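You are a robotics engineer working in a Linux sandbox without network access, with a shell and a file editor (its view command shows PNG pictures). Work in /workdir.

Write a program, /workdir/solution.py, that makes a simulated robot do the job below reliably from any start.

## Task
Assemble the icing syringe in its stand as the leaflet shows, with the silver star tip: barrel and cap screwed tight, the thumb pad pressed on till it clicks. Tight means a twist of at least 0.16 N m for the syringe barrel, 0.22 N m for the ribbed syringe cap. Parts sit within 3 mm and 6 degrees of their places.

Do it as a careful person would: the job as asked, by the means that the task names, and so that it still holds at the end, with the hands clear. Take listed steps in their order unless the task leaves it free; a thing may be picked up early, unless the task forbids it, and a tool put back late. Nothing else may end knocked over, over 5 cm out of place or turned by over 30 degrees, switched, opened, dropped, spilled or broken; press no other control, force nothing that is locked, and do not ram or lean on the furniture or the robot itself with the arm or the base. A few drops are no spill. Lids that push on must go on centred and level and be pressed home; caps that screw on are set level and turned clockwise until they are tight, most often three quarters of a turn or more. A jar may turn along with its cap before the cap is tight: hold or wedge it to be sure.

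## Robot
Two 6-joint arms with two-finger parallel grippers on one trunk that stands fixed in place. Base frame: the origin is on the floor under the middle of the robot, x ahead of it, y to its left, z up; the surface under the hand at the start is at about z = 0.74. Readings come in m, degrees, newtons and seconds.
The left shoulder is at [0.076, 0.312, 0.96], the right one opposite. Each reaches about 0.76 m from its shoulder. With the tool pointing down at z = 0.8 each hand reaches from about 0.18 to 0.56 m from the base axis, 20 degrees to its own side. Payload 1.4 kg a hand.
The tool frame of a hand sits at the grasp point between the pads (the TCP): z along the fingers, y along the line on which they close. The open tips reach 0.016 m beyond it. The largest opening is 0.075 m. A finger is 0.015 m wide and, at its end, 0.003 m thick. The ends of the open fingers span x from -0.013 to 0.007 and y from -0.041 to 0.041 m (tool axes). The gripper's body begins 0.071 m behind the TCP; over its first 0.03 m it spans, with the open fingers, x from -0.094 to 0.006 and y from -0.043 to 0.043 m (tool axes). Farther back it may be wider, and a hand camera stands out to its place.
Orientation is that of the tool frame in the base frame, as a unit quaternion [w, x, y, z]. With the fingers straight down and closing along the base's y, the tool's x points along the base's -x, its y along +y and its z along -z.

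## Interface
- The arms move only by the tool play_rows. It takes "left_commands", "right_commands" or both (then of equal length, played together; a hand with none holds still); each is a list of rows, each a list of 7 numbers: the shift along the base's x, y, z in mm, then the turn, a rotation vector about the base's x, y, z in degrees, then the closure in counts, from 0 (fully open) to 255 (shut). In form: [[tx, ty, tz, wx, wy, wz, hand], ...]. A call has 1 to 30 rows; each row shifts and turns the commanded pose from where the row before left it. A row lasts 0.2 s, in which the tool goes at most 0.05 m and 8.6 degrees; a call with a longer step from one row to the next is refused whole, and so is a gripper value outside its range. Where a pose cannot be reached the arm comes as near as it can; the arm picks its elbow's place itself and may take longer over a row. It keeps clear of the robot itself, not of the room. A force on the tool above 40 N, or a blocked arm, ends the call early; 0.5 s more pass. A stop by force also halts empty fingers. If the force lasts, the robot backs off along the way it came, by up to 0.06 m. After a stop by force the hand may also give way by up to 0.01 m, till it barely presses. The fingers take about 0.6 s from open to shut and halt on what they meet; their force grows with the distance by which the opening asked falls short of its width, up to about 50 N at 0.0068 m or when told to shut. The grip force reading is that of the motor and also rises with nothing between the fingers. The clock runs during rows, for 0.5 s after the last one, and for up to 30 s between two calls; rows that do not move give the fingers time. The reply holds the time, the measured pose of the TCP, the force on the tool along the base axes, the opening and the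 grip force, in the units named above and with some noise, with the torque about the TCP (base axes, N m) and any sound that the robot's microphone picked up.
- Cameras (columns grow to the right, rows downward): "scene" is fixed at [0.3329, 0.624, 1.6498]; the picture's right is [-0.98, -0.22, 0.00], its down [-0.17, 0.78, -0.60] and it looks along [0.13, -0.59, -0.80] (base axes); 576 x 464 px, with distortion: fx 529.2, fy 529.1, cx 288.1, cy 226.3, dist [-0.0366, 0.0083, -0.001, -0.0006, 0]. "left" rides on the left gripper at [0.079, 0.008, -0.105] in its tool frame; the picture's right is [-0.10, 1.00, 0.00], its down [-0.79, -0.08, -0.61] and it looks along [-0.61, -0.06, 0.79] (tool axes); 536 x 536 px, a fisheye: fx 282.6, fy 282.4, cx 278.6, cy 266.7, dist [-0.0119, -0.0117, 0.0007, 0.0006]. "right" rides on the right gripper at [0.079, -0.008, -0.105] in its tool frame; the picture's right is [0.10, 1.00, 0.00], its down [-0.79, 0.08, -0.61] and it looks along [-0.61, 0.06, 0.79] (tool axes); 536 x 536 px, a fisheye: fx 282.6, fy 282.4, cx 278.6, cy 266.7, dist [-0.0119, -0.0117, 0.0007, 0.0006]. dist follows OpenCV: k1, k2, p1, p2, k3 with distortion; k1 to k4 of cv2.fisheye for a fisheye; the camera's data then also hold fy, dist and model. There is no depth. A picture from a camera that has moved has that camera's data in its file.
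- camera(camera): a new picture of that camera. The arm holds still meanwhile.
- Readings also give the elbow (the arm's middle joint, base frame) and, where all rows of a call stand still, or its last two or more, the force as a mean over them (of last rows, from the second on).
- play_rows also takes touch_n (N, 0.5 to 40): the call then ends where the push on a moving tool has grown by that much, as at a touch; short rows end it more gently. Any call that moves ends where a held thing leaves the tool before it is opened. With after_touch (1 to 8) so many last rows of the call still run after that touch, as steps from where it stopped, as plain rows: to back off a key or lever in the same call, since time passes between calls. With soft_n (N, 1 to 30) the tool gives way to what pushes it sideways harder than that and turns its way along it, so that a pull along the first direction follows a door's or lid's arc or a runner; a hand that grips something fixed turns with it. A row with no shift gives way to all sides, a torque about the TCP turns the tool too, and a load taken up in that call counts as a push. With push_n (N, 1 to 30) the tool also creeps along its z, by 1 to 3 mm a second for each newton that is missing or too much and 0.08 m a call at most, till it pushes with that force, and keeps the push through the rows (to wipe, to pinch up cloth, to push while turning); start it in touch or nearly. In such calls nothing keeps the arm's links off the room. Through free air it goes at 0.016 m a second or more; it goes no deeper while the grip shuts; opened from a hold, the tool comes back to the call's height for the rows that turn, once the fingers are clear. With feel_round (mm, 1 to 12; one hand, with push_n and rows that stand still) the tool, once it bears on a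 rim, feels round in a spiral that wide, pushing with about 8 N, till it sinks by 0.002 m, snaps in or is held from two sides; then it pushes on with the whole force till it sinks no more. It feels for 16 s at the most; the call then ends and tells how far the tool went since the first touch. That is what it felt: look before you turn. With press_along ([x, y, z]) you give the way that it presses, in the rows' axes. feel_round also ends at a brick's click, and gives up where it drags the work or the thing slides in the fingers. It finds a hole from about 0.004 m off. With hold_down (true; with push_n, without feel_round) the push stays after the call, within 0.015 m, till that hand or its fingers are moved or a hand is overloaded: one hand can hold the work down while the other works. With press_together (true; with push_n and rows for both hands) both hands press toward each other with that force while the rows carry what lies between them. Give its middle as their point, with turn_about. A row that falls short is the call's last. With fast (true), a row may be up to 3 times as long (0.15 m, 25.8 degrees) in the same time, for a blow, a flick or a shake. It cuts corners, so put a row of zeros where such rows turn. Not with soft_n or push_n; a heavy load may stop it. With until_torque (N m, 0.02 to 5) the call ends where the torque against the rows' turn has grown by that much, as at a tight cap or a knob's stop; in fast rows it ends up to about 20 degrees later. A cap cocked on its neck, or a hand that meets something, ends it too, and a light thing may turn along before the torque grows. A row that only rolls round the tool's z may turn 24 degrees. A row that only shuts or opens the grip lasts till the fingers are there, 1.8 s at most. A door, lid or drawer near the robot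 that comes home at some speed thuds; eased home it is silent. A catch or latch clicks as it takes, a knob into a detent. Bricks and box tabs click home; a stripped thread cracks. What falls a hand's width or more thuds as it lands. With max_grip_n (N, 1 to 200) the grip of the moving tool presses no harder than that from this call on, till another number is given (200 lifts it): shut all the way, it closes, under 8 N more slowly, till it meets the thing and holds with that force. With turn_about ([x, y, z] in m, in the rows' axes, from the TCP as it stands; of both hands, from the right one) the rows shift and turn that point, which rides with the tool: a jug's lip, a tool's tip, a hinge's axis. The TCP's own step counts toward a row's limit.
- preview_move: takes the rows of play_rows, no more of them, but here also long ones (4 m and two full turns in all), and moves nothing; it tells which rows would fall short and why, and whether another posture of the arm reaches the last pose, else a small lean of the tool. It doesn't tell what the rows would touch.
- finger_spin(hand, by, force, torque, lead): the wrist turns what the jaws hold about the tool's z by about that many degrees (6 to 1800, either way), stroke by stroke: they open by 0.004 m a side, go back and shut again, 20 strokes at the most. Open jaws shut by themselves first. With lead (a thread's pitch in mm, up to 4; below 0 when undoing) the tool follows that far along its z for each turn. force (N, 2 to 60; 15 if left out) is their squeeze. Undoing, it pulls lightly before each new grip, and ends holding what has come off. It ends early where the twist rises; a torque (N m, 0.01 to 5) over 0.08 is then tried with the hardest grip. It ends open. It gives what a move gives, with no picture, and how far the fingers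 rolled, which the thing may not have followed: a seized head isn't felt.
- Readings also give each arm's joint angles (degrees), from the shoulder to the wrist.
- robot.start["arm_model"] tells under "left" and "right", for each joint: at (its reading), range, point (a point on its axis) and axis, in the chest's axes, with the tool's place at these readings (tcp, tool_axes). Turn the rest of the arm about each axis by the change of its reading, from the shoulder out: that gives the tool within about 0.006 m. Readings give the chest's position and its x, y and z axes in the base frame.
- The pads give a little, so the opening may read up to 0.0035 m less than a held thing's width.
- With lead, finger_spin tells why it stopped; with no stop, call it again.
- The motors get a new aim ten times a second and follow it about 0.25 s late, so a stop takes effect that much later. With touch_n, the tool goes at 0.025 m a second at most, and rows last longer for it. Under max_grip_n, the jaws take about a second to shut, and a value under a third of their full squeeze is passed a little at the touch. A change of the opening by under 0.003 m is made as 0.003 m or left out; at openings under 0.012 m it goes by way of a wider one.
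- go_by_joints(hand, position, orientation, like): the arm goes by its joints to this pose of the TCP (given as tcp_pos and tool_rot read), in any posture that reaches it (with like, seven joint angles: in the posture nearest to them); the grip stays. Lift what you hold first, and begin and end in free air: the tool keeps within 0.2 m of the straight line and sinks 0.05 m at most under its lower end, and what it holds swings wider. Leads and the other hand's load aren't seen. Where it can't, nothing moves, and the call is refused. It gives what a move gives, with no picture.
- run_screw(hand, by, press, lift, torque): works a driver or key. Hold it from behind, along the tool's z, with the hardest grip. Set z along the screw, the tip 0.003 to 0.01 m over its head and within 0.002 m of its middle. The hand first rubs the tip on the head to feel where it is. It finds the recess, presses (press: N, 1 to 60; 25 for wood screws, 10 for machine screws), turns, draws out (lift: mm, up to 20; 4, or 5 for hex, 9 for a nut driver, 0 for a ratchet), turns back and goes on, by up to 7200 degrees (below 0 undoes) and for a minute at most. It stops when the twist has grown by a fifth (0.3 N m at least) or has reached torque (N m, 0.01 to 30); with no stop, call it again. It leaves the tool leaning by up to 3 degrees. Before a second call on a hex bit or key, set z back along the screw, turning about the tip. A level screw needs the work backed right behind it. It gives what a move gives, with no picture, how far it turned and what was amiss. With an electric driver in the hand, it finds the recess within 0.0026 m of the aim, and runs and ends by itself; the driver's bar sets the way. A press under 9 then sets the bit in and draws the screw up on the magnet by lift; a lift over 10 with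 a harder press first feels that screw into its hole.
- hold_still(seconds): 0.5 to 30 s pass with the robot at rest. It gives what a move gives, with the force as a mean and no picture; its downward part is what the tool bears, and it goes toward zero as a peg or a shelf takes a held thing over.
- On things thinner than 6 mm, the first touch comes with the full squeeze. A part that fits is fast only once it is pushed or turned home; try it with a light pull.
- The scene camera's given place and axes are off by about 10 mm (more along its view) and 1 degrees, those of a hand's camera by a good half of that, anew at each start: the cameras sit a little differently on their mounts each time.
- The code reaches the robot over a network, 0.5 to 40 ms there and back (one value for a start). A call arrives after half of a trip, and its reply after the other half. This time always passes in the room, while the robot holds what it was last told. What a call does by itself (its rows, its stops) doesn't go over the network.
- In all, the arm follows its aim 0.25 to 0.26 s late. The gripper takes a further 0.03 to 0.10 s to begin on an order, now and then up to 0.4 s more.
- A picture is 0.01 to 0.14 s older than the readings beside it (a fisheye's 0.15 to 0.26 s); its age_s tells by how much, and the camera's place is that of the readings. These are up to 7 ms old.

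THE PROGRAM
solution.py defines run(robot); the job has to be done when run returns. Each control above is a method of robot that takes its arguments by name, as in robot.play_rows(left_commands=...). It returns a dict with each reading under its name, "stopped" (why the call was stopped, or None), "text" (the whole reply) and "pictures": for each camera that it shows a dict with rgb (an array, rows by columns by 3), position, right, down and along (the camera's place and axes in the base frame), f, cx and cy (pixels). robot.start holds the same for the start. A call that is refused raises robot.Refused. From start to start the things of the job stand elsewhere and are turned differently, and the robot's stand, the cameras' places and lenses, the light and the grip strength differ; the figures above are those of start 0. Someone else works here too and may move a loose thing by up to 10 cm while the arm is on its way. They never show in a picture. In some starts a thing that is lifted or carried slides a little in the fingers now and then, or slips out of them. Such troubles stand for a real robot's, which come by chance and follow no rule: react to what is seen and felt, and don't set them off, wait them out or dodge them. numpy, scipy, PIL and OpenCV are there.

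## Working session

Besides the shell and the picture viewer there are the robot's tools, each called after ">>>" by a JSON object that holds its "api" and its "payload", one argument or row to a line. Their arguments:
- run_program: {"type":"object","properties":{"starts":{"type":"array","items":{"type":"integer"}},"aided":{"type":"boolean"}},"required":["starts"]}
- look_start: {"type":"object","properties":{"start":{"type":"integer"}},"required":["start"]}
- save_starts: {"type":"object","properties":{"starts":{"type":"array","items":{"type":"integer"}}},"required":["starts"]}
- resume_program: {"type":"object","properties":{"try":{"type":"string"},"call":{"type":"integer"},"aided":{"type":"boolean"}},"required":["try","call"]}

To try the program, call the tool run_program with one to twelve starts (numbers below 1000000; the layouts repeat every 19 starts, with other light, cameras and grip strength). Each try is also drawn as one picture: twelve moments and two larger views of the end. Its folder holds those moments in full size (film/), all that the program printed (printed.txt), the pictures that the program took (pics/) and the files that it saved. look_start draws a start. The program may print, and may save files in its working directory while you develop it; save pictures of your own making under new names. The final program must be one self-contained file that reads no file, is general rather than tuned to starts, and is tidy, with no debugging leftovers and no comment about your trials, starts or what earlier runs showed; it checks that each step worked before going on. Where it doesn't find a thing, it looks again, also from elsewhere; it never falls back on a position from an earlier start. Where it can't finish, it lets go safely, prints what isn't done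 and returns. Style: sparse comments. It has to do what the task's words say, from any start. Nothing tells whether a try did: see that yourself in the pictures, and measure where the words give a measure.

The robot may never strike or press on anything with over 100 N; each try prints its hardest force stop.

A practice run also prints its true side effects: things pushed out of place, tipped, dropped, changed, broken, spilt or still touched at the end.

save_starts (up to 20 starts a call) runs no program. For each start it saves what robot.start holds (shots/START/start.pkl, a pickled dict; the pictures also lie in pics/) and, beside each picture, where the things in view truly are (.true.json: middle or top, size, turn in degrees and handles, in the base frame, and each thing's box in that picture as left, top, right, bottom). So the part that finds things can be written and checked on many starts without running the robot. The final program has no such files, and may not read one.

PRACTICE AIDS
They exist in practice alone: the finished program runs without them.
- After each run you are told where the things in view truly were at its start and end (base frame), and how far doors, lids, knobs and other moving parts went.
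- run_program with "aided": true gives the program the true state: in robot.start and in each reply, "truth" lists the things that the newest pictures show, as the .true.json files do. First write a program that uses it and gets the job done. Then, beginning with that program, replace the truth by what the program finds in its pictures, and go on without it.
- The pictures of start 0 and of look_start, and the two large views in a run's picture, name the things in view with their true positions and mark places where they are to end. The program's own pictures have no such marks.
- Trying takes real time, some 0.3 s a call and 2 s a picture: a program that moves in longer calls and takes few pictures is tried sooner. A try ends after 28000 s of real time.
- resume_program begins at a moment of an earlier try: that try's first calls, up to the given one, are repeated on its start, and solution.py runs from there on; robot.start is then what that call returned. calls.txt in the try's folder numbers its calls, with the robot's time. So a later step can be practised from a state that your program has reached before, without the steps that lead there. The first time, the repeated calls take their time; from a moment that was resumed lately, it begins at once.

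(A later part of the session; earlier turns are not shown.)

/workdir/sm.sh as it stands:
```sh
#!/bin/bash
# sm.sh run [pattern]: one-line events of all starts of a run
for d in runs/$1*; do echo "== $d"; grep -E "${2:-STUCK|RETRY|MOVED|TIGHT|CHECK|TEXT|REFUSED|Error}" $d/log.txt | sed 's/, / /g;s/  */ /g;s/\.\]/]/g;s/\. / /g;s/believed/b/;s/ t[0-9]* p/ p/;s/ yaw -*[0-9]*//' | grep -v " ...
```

>>> {"api": "run_program", "payload": {
  "starts": [59,60,61,62,63,64,65,66,67,72],
  "aided": true
}}

```text
start 59: the program ran to its end; ended at 1012 s after 576 calls; force stops 0; side effects: none; picture: runs/051_start59/film.png
truly, at the start (base frame, m): syringe stand middle [0.522, -0.05, 0.782], turned -90.0 degrees; six-sided syringe nose middle [0.557, 0.078, 0.765], turned 31.0 degrees; collared star tip middle [0.485, 0.127, 0.776], turned -13.0 degrees; chilled buttercream roll middle [0.519, 0.369, 0.771], turned -7.0 degrees; syringe plunger middle [0.382, -0.202, 0.751], turned 107.0 degrees; winged finger grip middle [0.547, -0.251, 0.754], turned -30.0 degrees; syringe barrel middle [0.457, 0.281, 0.772], turned -90.0 degrees; ribbed syringe cap middle [0.59, -0.465, 0.754], turned -15.0 degrees; thumb pad middle [0.436, -0.313, 0.75], turned 123.0 degrees; collared plain tip middle [0.522, 0.187, 0.781], turned -90.0 degrees
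truly, at the end (base frame, m): syringe stand middle [0.269, -0.045, 0.772], turned -47.0 degrees; six-sided syringe nose middle [0.269, -0.045, 0.811], turned 12.0 degrees; collared star tip middle [0.268, -0.045, 0.808], turned -68.0 degrees; chilled buttercream roll middle [0.27, -0.045, 0.866], turned -68.0 degrees; syringe plunger middle [0.268, -0.044, 0.939], turned -118.0 degrees; winged finger grip middle [0.268, -0.045, 0.913], turned -2.0 degrees; syringe barrel middle [0.269, -0.045, 0.872], turned -87.0 degrees; ribbed syringe cap middle [0.269, -0.045, 0.926], turned -58.0 degrees; thumb pad middle [0.268, -0.044, 0.983], turned -135.0 degrees; collared plain tip middle [0.522, 0.187, 0.78], turned -90.0 degrees
ALL IN PLACE

start 60: the program ran to its end; ended at 991 s after 564 calls; force stops 0; side effects: none; picture: runs/051_start60/film.png
truly, at the start (base frame, m): syringe stand middle [0.546, 0.006, 0.782], turned 11.0 degrees; six-sided syringe nose middle [0.568, 0.138, 0.765], turned 51.0 degrees; collared star tip middle [0.439, 0.16, 0.766], turned 114.0 degrees; chilled buttercream roll middle [0.458, 0.353, 0.781], turned -37.0 degrees; syringe plunger middle [0.637, -0.107, 0.766], turned 111.0 degrees; winged finger grip middle [0.461, -0.224, 0.754], turned -59.0 degrees; syringe barrel middle [0.545, 0.291, 0.772], turned 47.0 degrees; ribbed syringe cap middle [0.516, -0.333, 0.758], turned 118.0 degrees; thumb pad middle [0.59, -0.323, 0.76], turned 154.0 degrees; syringe parts board middle [0.522, 0.0, 0.763], turned -90.0 degrees; collared plain tip middle [0.522, 0.237, 0.781], turned -90.0 degrees
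truly, at the end (base frame, m): syringe stand middle [0.264, -0.03, 0.772], turned -31.0 degrees; six-sided syringe nose middle [0.264, -0.03, 0.811], turned 27.0 degrees; collared star tip middle [0.263, -0.03, 0.808], turned 51.0 degrees; chilled buttercream roll middle [0.263, -0.031, 0.866], turned -81.0 degrees; syringe plunger middle [0.263, -0.03, 0.939], turned -162.0 degrees; winged finger grip middle [0.264, -0.03, 0.913], turned -166.0 degrees; syringe barrel middle [0.264, -0.03, 0.872], turned 96.0 degrees; ribbed syringe cap middle [0.264, -0.03, 0.926], turned 8.0 degrees; thumb pad middle [0.263, -0.03, 0.983], turned -101.0 degrees; collared plain tip middle [0.522, 0.237, 0.78], turned -90.0 degrees
ALL IN PLACE

start 61: the program ran to its end; ended at 1080 s after 619 calls; force stops 0; side effects: none; picture: runs/051_start61/film.png
truly, at the start (base frame, m): syringe stand middle [0.522, -0.1, 0.782], turned -90.0 degrees; six-sided syringe nose middle [0.465, 0.011, 0.765], turned -111.0 degrees; collared star tip middle [0.574, 0.129, 0.776], turned -22.0 degrees; chilled buttercream roll middle [0.481, 0.187, 0.781], turned -4.0 degrees; syringe plunger middle [0.553, -0.195, 0.792], turned 52.0 degrees; winged finger grip middle [0.522, -0.303, 0.754], turned -30.0 degrees; syringe barrel middle [0.687, 0.352, 0.762], turned -157.0 degrees; ribbed syringe cap middle [0.586, -0.471, 0.758], turned -93.0 degrees; thumb pad middle [0.435, -0.429, 0.75], turned 12.0 degrees; syringe parts board middle [0.522, -0.1, 0.763], turned -90.0 degrees; collared plain tip middle [0.522, 0.137, 0.781], turned -90.0 degrees
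truly, at the end (base frame, m): syringe stand middle [0.268, -0.045, 0.772], turned -31.0 degrees; six-sided syringe nose middle [0.268, -0.045, 0.811], turned 148.0 degrees; collared star tip middle [0.268, -0.045, 0.808], turned -86.0 degrees; chilled buttercream roll middle [0.268, -0.046, 0.866], turned -33.0 degrees; syringe plunger middle [0.268, -0.045, 0.939], turned 97.0 degrees; winged finger grip middle [0.268, -0.045, 0.913], turned -15.0 degrees; syringe barrel middle [0.268, -0.045, 0.872], turned 173.0 degrees; ribbed syringe cap middle [0.268, -0.045, 0.926], turned -145.0 degrees; thumb pad middle [0.268, -0.045, 0.983], turned 121.0 degrees; collared plain tip middle [0.522, 0.137, 0.78], turned -90.0 degrees
ALL IN PLACE

start 62: the program ran to its end; ended at 935 s after 543 calls; force stops 0; side effects: none; picture: runs/051_start62/film.png
truly, at the start (base frame, m): syringe stand middle [0.587, -0.005, 0.782], turned 83.0 degrees; six-sided syringe nose middle [0.522, 0.115, 0.765], turned -90.0 degrees; collared star tip middle [0.476, 0.062, 0.776], turned -38.0 degrees; chilled buttercream roll middle [0.589, 0.328, 0.781], turned 180.0 degrees; syringe plunger middle [0.552, -0.108, 0.792], turned -43.0 degrees; winged finger grip middle [0.459, -0.202, 0.754], turned 128.0 degrees; syringe barrel middle [0.503, 0.381, 0.772], turned -112.0 degrees; ribbed syringe cap middle [0.581, -0.349, 0.758], turned 88.0 degrees; thumb pad middle [0.522, -0.372, 0.76], turned -90.0 degrees; syringe parts board middle [0.522, 0.0, 0.763], turned -90.0 degrees; collared plain tip middle [0.522, 0.237, 0.781], turned -90.0 degrees
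truly, at the end (base frame, m): syringe stand middle [0.279, -0.04, 0.772], turned 120.0 degrees; six-sided syringe nose middle [0.279, -0.039, 0.811], turned 59.0 degrees; collared star tip middle [0.278, -0.04, 0.808], turned -79.0 degrees; chilled buttercream roll middle [0.278, -0.038, 0.866], turned 119.0 degrees; syringe plunger middle [0.279, -0.039, 0.939], turned -8.0 degrees; winged finger grip middle [0.278, -0.04, 0.913], turned 14.0 degrees; syringe barrel middle [0.279, -0.039, 0.872], turned -158.0 degrees; ribbed syringe cap middle [0.279, -0.039, 0.926], turned 4.0 degrees; thumb pad middle [0.279, -0.039, 0.983], turned 30.0 degrees; collared plain tip middle [0.522, 0.237, 0.78], turned -90.0 degrees
ALL IN PLACE

start 63: the program ran to its end; ended at 1021 s after 586 calls; force stops 0; side effects: none; picture: runs/051_start63/film.png
truly, at the start (base frame, m): syringe stand middle [0.524, -0.106, 0.782], turned 89.0 degrees; six-sided syringe nose middle [0.484, 0.183, 0.76], turned -179.0 degrees; collared star tip middle [0.511, 0.097, 0.776], turned 53.0 degrees; chilled buttercream roll middle [0.55, 0.274, 0.781], turned -130.0 degrees; syringe plunger middle [0.638, -0.204, 0.792], turned -35.0 degrees; winged finger grip middle [0.496, -0.291, 0.753], turned -79.0 degrees; syringe barrel middle [0.629, 0.321, 0.769], turned 142.0 degrees; ribbed syringe cap middle [0.572, -0.4, 0.758], turned -90.0 degrees; thumb pad middle [0.608, -0.541, 0.75], turned -35.0 degrees
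truly, at the end (base frame, m): syringe stand middle [0.313, -0.076, 0.772], turned 105.0 degrees; six-sided syringe nose middle [0.313, -0.076, 0.811], turned 44.0 degrees; collared star tip middle [0.313, -0.076, 0.808], turned 10.0 degrees; chilled buttercream roll middle [0.314, -0.077, 0.866], turned -174.0 degrees; syringe plunger middle [0.313, -0.076, 0.939], turned -5.0 degrees; winged finger grip middle [0.313, -0.076, 0.913], turned 105.0 degrees; syringe barrel middle [0.313, -0.076, 0.872], turned 67.0 degrees; ribbed syringe cap middle [0.313, -0.076, 0.926], turned -10.0 degrees
ALL IN PLACE

start 64: the program ran to its end; ended at 936 s after 541 calls; force stops 0; side effects: none; picture: runs/051_start64/film.png
truly, at the start (base frame, m): syringe stand middle [0.558, 0.001, 0.78], turned -100.0 degrees; six-sided syringe nose middle [0.383, 0.22, 0.76], turned -3.0 degrees; collared star tip middle [0.395, 0.327, 0.766], turned 176.0 degrees; chilled buttercream roll middle [0.589, 0.387, 0.756], turned 90.0 degrees; syringe plunger middle [0.6, -0.282, 0.773], turned -157.0 degrees; winged finger grip middle [0.491, -0.194, 0.754], turned -31.0 degrees; syringe barrel middle [0.467, 0.417, 0.769], turned 130.0 degrees; ribbed syringe cap middle [0.472, -0.3, 0.758], turned -90.0 degrees; thumb pad middle [0.478, -0.411, 0.751], turned 11.0 degrees; collared plain tip middle [0.472, 0.237, 0.781], turned -90.0 degrees; syringe parts board middle [0.472, 0.0, 0.763], turned -90.0 degrees
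truly, at the end (base frame, m): syringe stand middle [0.279, -0.044, 0.772], turned -60.0 degrees; six-sided syringe nose middle [0.279, -0.044, 0.811], turned 60.0 degrees; collared star tip middle [0.279, -0.044, 0.808], turned 104.0 degrees; chilled buttercream roll middle [0.28, -0.044, 0.866], turned 140.0 degrees; syringe plunger middle [0.279, -0.043, 0.939], turned -91.0 degrees; winged finger grip middle [0.279, -0.044, 0.913], turned 1.0 degrees; syringe barrel middle [0.279, -0.044, 0.872], turned 113.0 degrees; ribbed syringe cap middle [0.279, -0.044, 0.926], turned 94.0 degrees; thumb pad middle [0.279, -0.043, 0.983], turned -153.0 degrees; collared plain tip middle [0.472, 0.237, 0.78], turned -90.0 degrees
ALL IN PLACE

start 65: the program ran to its end; ended at 955 s after 539 calls; force stops 0; side effects: none; picture: runs/051_start65/film.png
truly, at the start (base frame, m): syringe stand middle [0.522, 0.0, 0.782], turned -90.0 degrees; six-sided syringe nose middle [0.577, 0.14, 0.765], turned -59.0 degrees; collared star tip middle [0.47, 0.109, 0.776], turned 100.0 degrees; chilled buttercream roll middle [0.549, 0.349, 0.781], turned 118.0 degrees; syringe plunger middle [0.564, -0.11, 0.792], turned -69.0 degrees; winged finger grip middle [0.473, -0.185, 0.754], turned -12.0 degrees; syringe barrel middle [0.47, 0.297, 0.772], turned -34.0 degrees; ribbed syringe cap middle [0.59, -0.375, 0.758], turned -113.0 degrees; thumb pad middle [0.477, -0.115, 0.76], turned -25.0 degrees; syringe parts board middle [0.522, 0.0, 0.763], turned -90.0 degrees; collared plain tip middle [0.522, 0.237, 0.781], turned -90.0 degrees
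truly, at the end (base frame, m): syringe stand middle [0.284, -0.041, 0.772], turned -121.0 degrees; six-sided syringe nose middle [0.284, -0.041, 0.811], turned -122.0 degrees; collared star tip middle [0.284, -0.042, 0.808], turned 62.0 degrees; chilled buttercream roll middle [0.285, -0.042, 0.866], turned 59.0 degrees; syringe plunger middle [0.284, -0.041, 0.939], turned -38.0 degrees; winged finger grip middle [0.285, -0.041, 0.913], turned 178.0 degrees; syringe barrel middle [0.284, -0.041, 0.872], turned -69.0 degrees; ribbed syringe cap middle [0.284, -0.041, 0.926], turned 177.0 degrees; collared plain tip middle [0.522, 0.237, 0.78], turned -90.0 degrees
ALL IN PLACE

start 66: the program ran to its end; ended at 927 s after 535 calls; force stops 0; side effects: none; picture: runs/051_start66/film.png
truly, at the start (base frame, m): syringe stand middle [0.533, 0.055, 0.782], turned -15.0 degrees; six-sided syringe nose middle [0.386, 0.197, 0.761], turned 3.0 degrees; collared star tip middle [0.421, 0.306, 0.776], turned -140.0 degrees; chilled buttercream roll middle [0.552, 0.464, 0.771], turned 88.0 degrees; syringe plunger middle [0.472, -0.065, 0.792], turned -90.0 degrees; winged finger grip middle [0.415, -0.206, 0.754], turned -63.0 degrees; syringe barrel middle [0.553, 0.392, 0.77], turned -1.0 degrees; ribbed syringe cap middle [0.551, -0.293, 0.756], turned -79.0 degrees; thumb pad middle [0.411, -0.099, 0.76], turned -67.0 degrees; syringe parts board middle [0.472, 0.05, 0.763], turned -90.0 degrees; collared plain tip middle [0.472, 0.287, 0.781], turned -90.0 degrees
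truly, at the end (base frame, m): syringe stand middle [0.273, -0.033, 0.772], turned -62.0 degrees; six-sided syringe nose middle [0.273, -0.032, 0.811], turned 57.0 degrees; collared star tip middle [0.273, -0.033, 0.808], turned -165.0 degrees; chilled buttercream roll middle [0.273, -0.033, 0.866], turned 13.0 degrees; syringe plunger middle [0.272, -0.032, 0.939], turned -76.0 degrees; winged finger grip middle [0.272, -0.033, 0.913], turned -46.0 degrees; syringe barrel middle [0.273, -0.032, 0.872], turned 161.0 degrees; ribbed syringe cap middle [0.273, -0.032, 0.926], turned -117.0 degrees; thumb pad middle [0.272, -0.032, 0.983], turned 9.0 degrees; collared plain tip middle [0.472, 0.287, 0.78], turned -90.0 degrees
ALL IN PLACE

start 67: the program ran to its end; ended at 968 s after 529 calls; force stops 0; side effects: none; picture: runs/051_start67/film.png
truly, at the start (base frame, m): syringe stand middle [0.515, 0.023, 0.782], turned -157.0 degrees; six-sided syringe nose middle [0.48, 0.19, 0.76], turned 115.0 degrees; collared star tip middle [0.61, 0.205, 0.776], turned -13.0 degrees; chilled buttercream roll middle [0.553, 0.345, 0.781], turned 116.0 degrees; syringe plunger middle [0.536, -0.095, 0.792], turned 20.0 degrees; winged finger grip middle [0.572, -0.253, 0.754], turned -30.0 degrees; syringe barrel middle [0.612, 0.463, 0.762], turned -73.0 degrees; ribbed syringe cap middle [0.488, -0.391, 0.755], turned -35.0 degrees; thumb pad middle [0.63, -0.465, 0.753], turned 159.0 degrees; syringe parts board middle [0.572, -0.05, 0.763], turned -90.0 degrees; collared plain tip middle [0.572, 0.187, 0.781], turned -90.0 degrees
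truly, at the end (base frame, m): syringe stand middle [0.321, -0.092, 0.772], turned 180.0 degrees; six-sided syringe nose middle [0.321, -0.092, 0.811], turned -61.0 degrees; collared star tip middle [0.321, -0.092, 0.808], turned -74.0 degrees; chilled buttercream roll middle [0.32, -0.092, 0.866], turned 56.0 degrees; syringe plunger middle [0.321, -0.092, 0.939], turned 35.0 degrees; winged finger grip middle [0.32, -0.092, 0.913], turned 180.0 degrees; syringe barrel middle [0.321, -0.092, 0.872], turned 53.0 degrees; ribbed syringe cap middle [0.321, -0.092, 0.926], turned 104.0 degrees; thumb pad middle [0.321, -0.092, 0.983], turned -48.0 degrees; collared plain tip middle [0.572, 0.187, 0.781], turned -90.0 degrees
ALL IN PLACE

start 72: the program ran to its end; ended at 991 s after 557 calls; force stops 0; side effects: none; picture: runs/051_start72/film.png
truly, at the start (base frame, m): syringe stand middle [0.522, 0.05, 0.782], turned -90.0 degrees; six-sided syringe nose middle [0.442, 0.283, 0.762], turned 87.0 degrees; collared star tip middle [0.406, 0.335, 0.749], turned 82.0 degrees; chilled buttercream roll middle [0.507, 0.498, 0.756], turned 179.0 degrees; syringe plunger middle [0.582, -0.053, 0.792], turned -46.0 degrees; winged finger grip middle [0.463, -0.224, 0.754], turned -30.0 degrees; syringe barrel middle [0.588, 0.361, 0.772], turned -133.0 degrees; ribbed syringe cap middle [0.581, -0.257, 0.758], turned -142.0 degrees; thumb pad middle [0.584, -0.362, 0.751], turned 75.0 degrees; collared plain tip middle [0.522, 0.287, 0.781], turned -90.0 degrees
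truly, at the end (base frame, m): syringe stand middle [0.27, -0.039, 0.772], turned -122.0 degrees; six-sided syringe nose middle [0.27, -0.039, 0.811], turned 177.0 degrees; collared star tip middle [0.27, -0.039, 0.808], turned 90.0 degrees; chilled buttercream roll middle [0.27, -0.04, 0.866], turned -109.0 degrees; syringe plunger middle [0.27, -0.039, 0.939], turned -33.0 degrees; winged finger grip middle [0.269, -0.039, 0.913], turned 164.0 degrees; syringe barrel middle [0.27, -0.039, 0.872], turned -81.0 degrees; ribbed syringe cap middle [0.27, -0.039, 0.926], turned -157.0 degrees; collared plain tip middle [0.522, 0.287, 0.78], turned -90.0 degrees
ALL IN PLACE
```

```bash
cd /workdir && N=6 ./sm.sh 051 "STUCK|RETRY|MOVED|TEXT.*(left|fell|thud|stop|block|force)|wriggled" 130 | grep -v "ALL IN"; for s in 63 65 72; do grep -E "snap|DONE pad" runs/051_start$s/log.txt | cut -c1-130; done; python - <<'EOF'
import cv2,numpy as np
ims=[cv2.imread('/workdir/runs/051_start%d/film.png'%s)[600:,60:580] for s in(63,65,72)]
cv2.imwrite('/workdir/v/a.png',np.hstack(ims))
EOF
```

```text
== runs/051_start59
== runs/051_start60
== runs/051_start61
c127 p35 STUCK the barrel is not where it was
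== runs/051_start62
== runs/051_start63
c67 p20 STUCK the nose is not where it was
== runs/051_start64
== runs/051_start65
== runs/051_start66
== runs/051_start67
c147 p43 STUCK the barrel is not where it was
== runs/051_start72
c69 p22 TEXT play_rows stopped in row 5 (left hand): the held thing left the tool; the commanded pose is now the measured one stop
c70 p22 STUCK the left arm cannot go straight on
c579 t1000 p122     TEXT play_rows None heard: snap
c583 t1006 p122  DONE pad  pad true [  0.   0. 243.] yaw 19 tilt 0, believed [-1.2, -0.4, 244.7]
c530 t927 p112     TEXT play_rows None heard: snap
c534 t933 p112  DONE pad  pad true [  0.   0. 243.] yaw 181 tilt 0, believed [-0.5, 0.5, 243.5]
c549 t965 p116     TEXT play_rows None heard: snap
c553 t971 p116  DONE pad  pad true [  0.   0. 243.] yaw 0 tilt 0, believed [-0.3, 0.1, 243.9]
```

View /workdir/v/a.png

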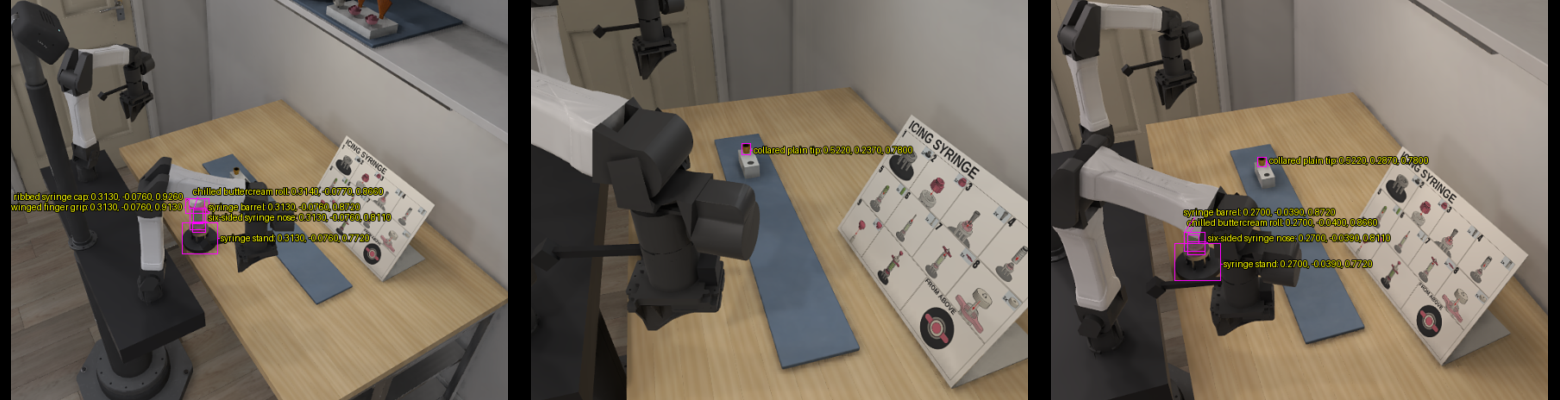

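```bash
cd /workdir && ls && wc -l src/*.py && cat build.py
```

```text
__pycache__
board.pkl
build.py
bundle.pkl
dims.json
dv.py
ed.py
ex.py
final.py
final_v1.py
kin.py
lg.sh
models.py
mont.py
off.py
ov.py
ovm.py
pics
pl.py
runs
rv.py
shots
sm.sh
sol_dev.py
solution.py
src
src_v1
src_v2
src_v3
src_v4
src_v5
src_v6
start0
sv.py
t1.py
t10.py
t11.py
t12.py
t13.py
t14.py
t15.py
t16.py
t17.py
t18.py
t19.py
t2.py
t20.py
t21.py
t22.py
t23.py
t24.py
t25.py
t26.py
t27.py
t28.py
t29.py
t3.py
t30.py
t31.py
t32.py
t33.py
t34.py
t35.py
t36.py
t37.py
t38.py
t4.py
t5.py
t6.py
t7.py
t8.py
t9.py
t_board.py
t_bundle.py
t_dims.py
t_finger.py
t_show.py
truth.py
v
x.py
   212 src/arm.py
   167 src/belief.py
    71 src/chain.py
   100 src/devlog.py
   154 src/find.py
    95 src/geo.py
   236 src/grasp.py
    82 src/hand.py
   387 src/job.py
    26 src/lens.py
    50 src/parts.py
   106 src/route.py
   156 src/scene.py
   120 src/shape.py
   133 src/view.py
   201 src/work.py
  2296 total
"builds final.py from src/"
import ast,re,sys
ORDER='geo chain lens shape view parts hand belief arm find scene route grasp work job'.split()
HEAD='''"""Assembles the icing syringe in its stand.

The hand cameras keep up one belief about where the parts are and how far the arms are from their readings.
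Each part is then fetched, lined up over the stand, lowered, let go and checked, in the order of the leaflet.
"""
from collections import namedtuple
from contextlib import suppress

import cv2
import numpy as np
from scipy import ndimage
from scipy.linalg import block_diag
from scipy.spatial import cKDTree
from scipy.spatial.transform import Rotation
'''
def strip(src):
    tree=ast.parse(src);drop=set()
    for n in ast.walk(tree):
        kill=isinstance(n,(ast.Import,ast.ImportFrom))
        kill|=isinstance(n,ast.Expr) and isinstance(n.value,ast.Call) and getattr(n.value.func,'id','') in('note','seen','record','checkpoint')
        kill|=isinstance(n,ast.If) and getattr(n.test,'id','')=='STOP'
        kill|=isinstance(n,ast.Assign) and getattr(n.targets[0],'id','')=='STOP'
        if kill: drop|=set(range(n.lineno,n.end_lineno+1))
    return '\n'.join(l for i,l in enumerate(src.split('\n'),1) if i not in drop).strip('\n')
out=HEAD
for m in ORDER:
    s=strip(open('src/%s.py'%m).read())
    out+=('\n' if m=='geo' else '\n\n')+s+'\n'
out=re.sub(r'\n{4,}','\n\n\n',out)
open('final.py','w').write(out)
tree=ast.parse(out)
names=[t.id for n in tree.body if isinstance(n,ast.Assign) for x in n.targets for t in ast.walk(x) if isinstance(t,ast.Name)]+[n.name for n in tree.body if isinstance(n,(ast.FunctionDef,ast.ClassDef))]
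print('lines',out.count('\n'),'dups',{n for n in names if names.count(n)>1})
loads=[n.id for n in ast.walk(tree) if isinstance(n,ast.Name) and isinstance(n.ctx,ast.Load)];attrs=[n.attr for n in ast.walk(tree) if isinstance(n,ast.Attribute) and isinstance(n.ctx,ast.Load)]
print('unused top',[n for n in names if n not in loads and n!='run'])
print('unused methods',[f.name for c in tree.body if isinstance(c,ast.ClassDef) for f in c.body if isinstance(f,ast.FunctionDef) and f.name not in attrs and f.name[:2]!='__'])
print('unused attrs',{n.attr for n in ast.walk(tree) if isinstance(n,ast.Attribute) and isinstance(n.ctx,ast.Store) and n.attr not in attrs})
for f in ast.walk(tree):
    if isinstance(f,ast.FunctionDef):
        st={n.id for n in ast.walk(f) if isinstance(n,ast.Name) and isinstance(n.ctx,ast.Store)}|{a.arg for a in f.args.args}
        ld={n.id for n in ast.walk(f) if isinstance(n,ast.Name) and isinstance(n.ctx,ast.Load)}
        u=st-ld-{'_','self'}
        if u: print('unused in',f.name,u)
print('dev words',[w for w in('note(','tru(','seen(','record(','STOP') if re.search(r'(?<![\w.])'+re.escape(w),out)])
print('long lines',[i for i,l in enumerate(out.split('\n'),1) if len(l)>130])
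```

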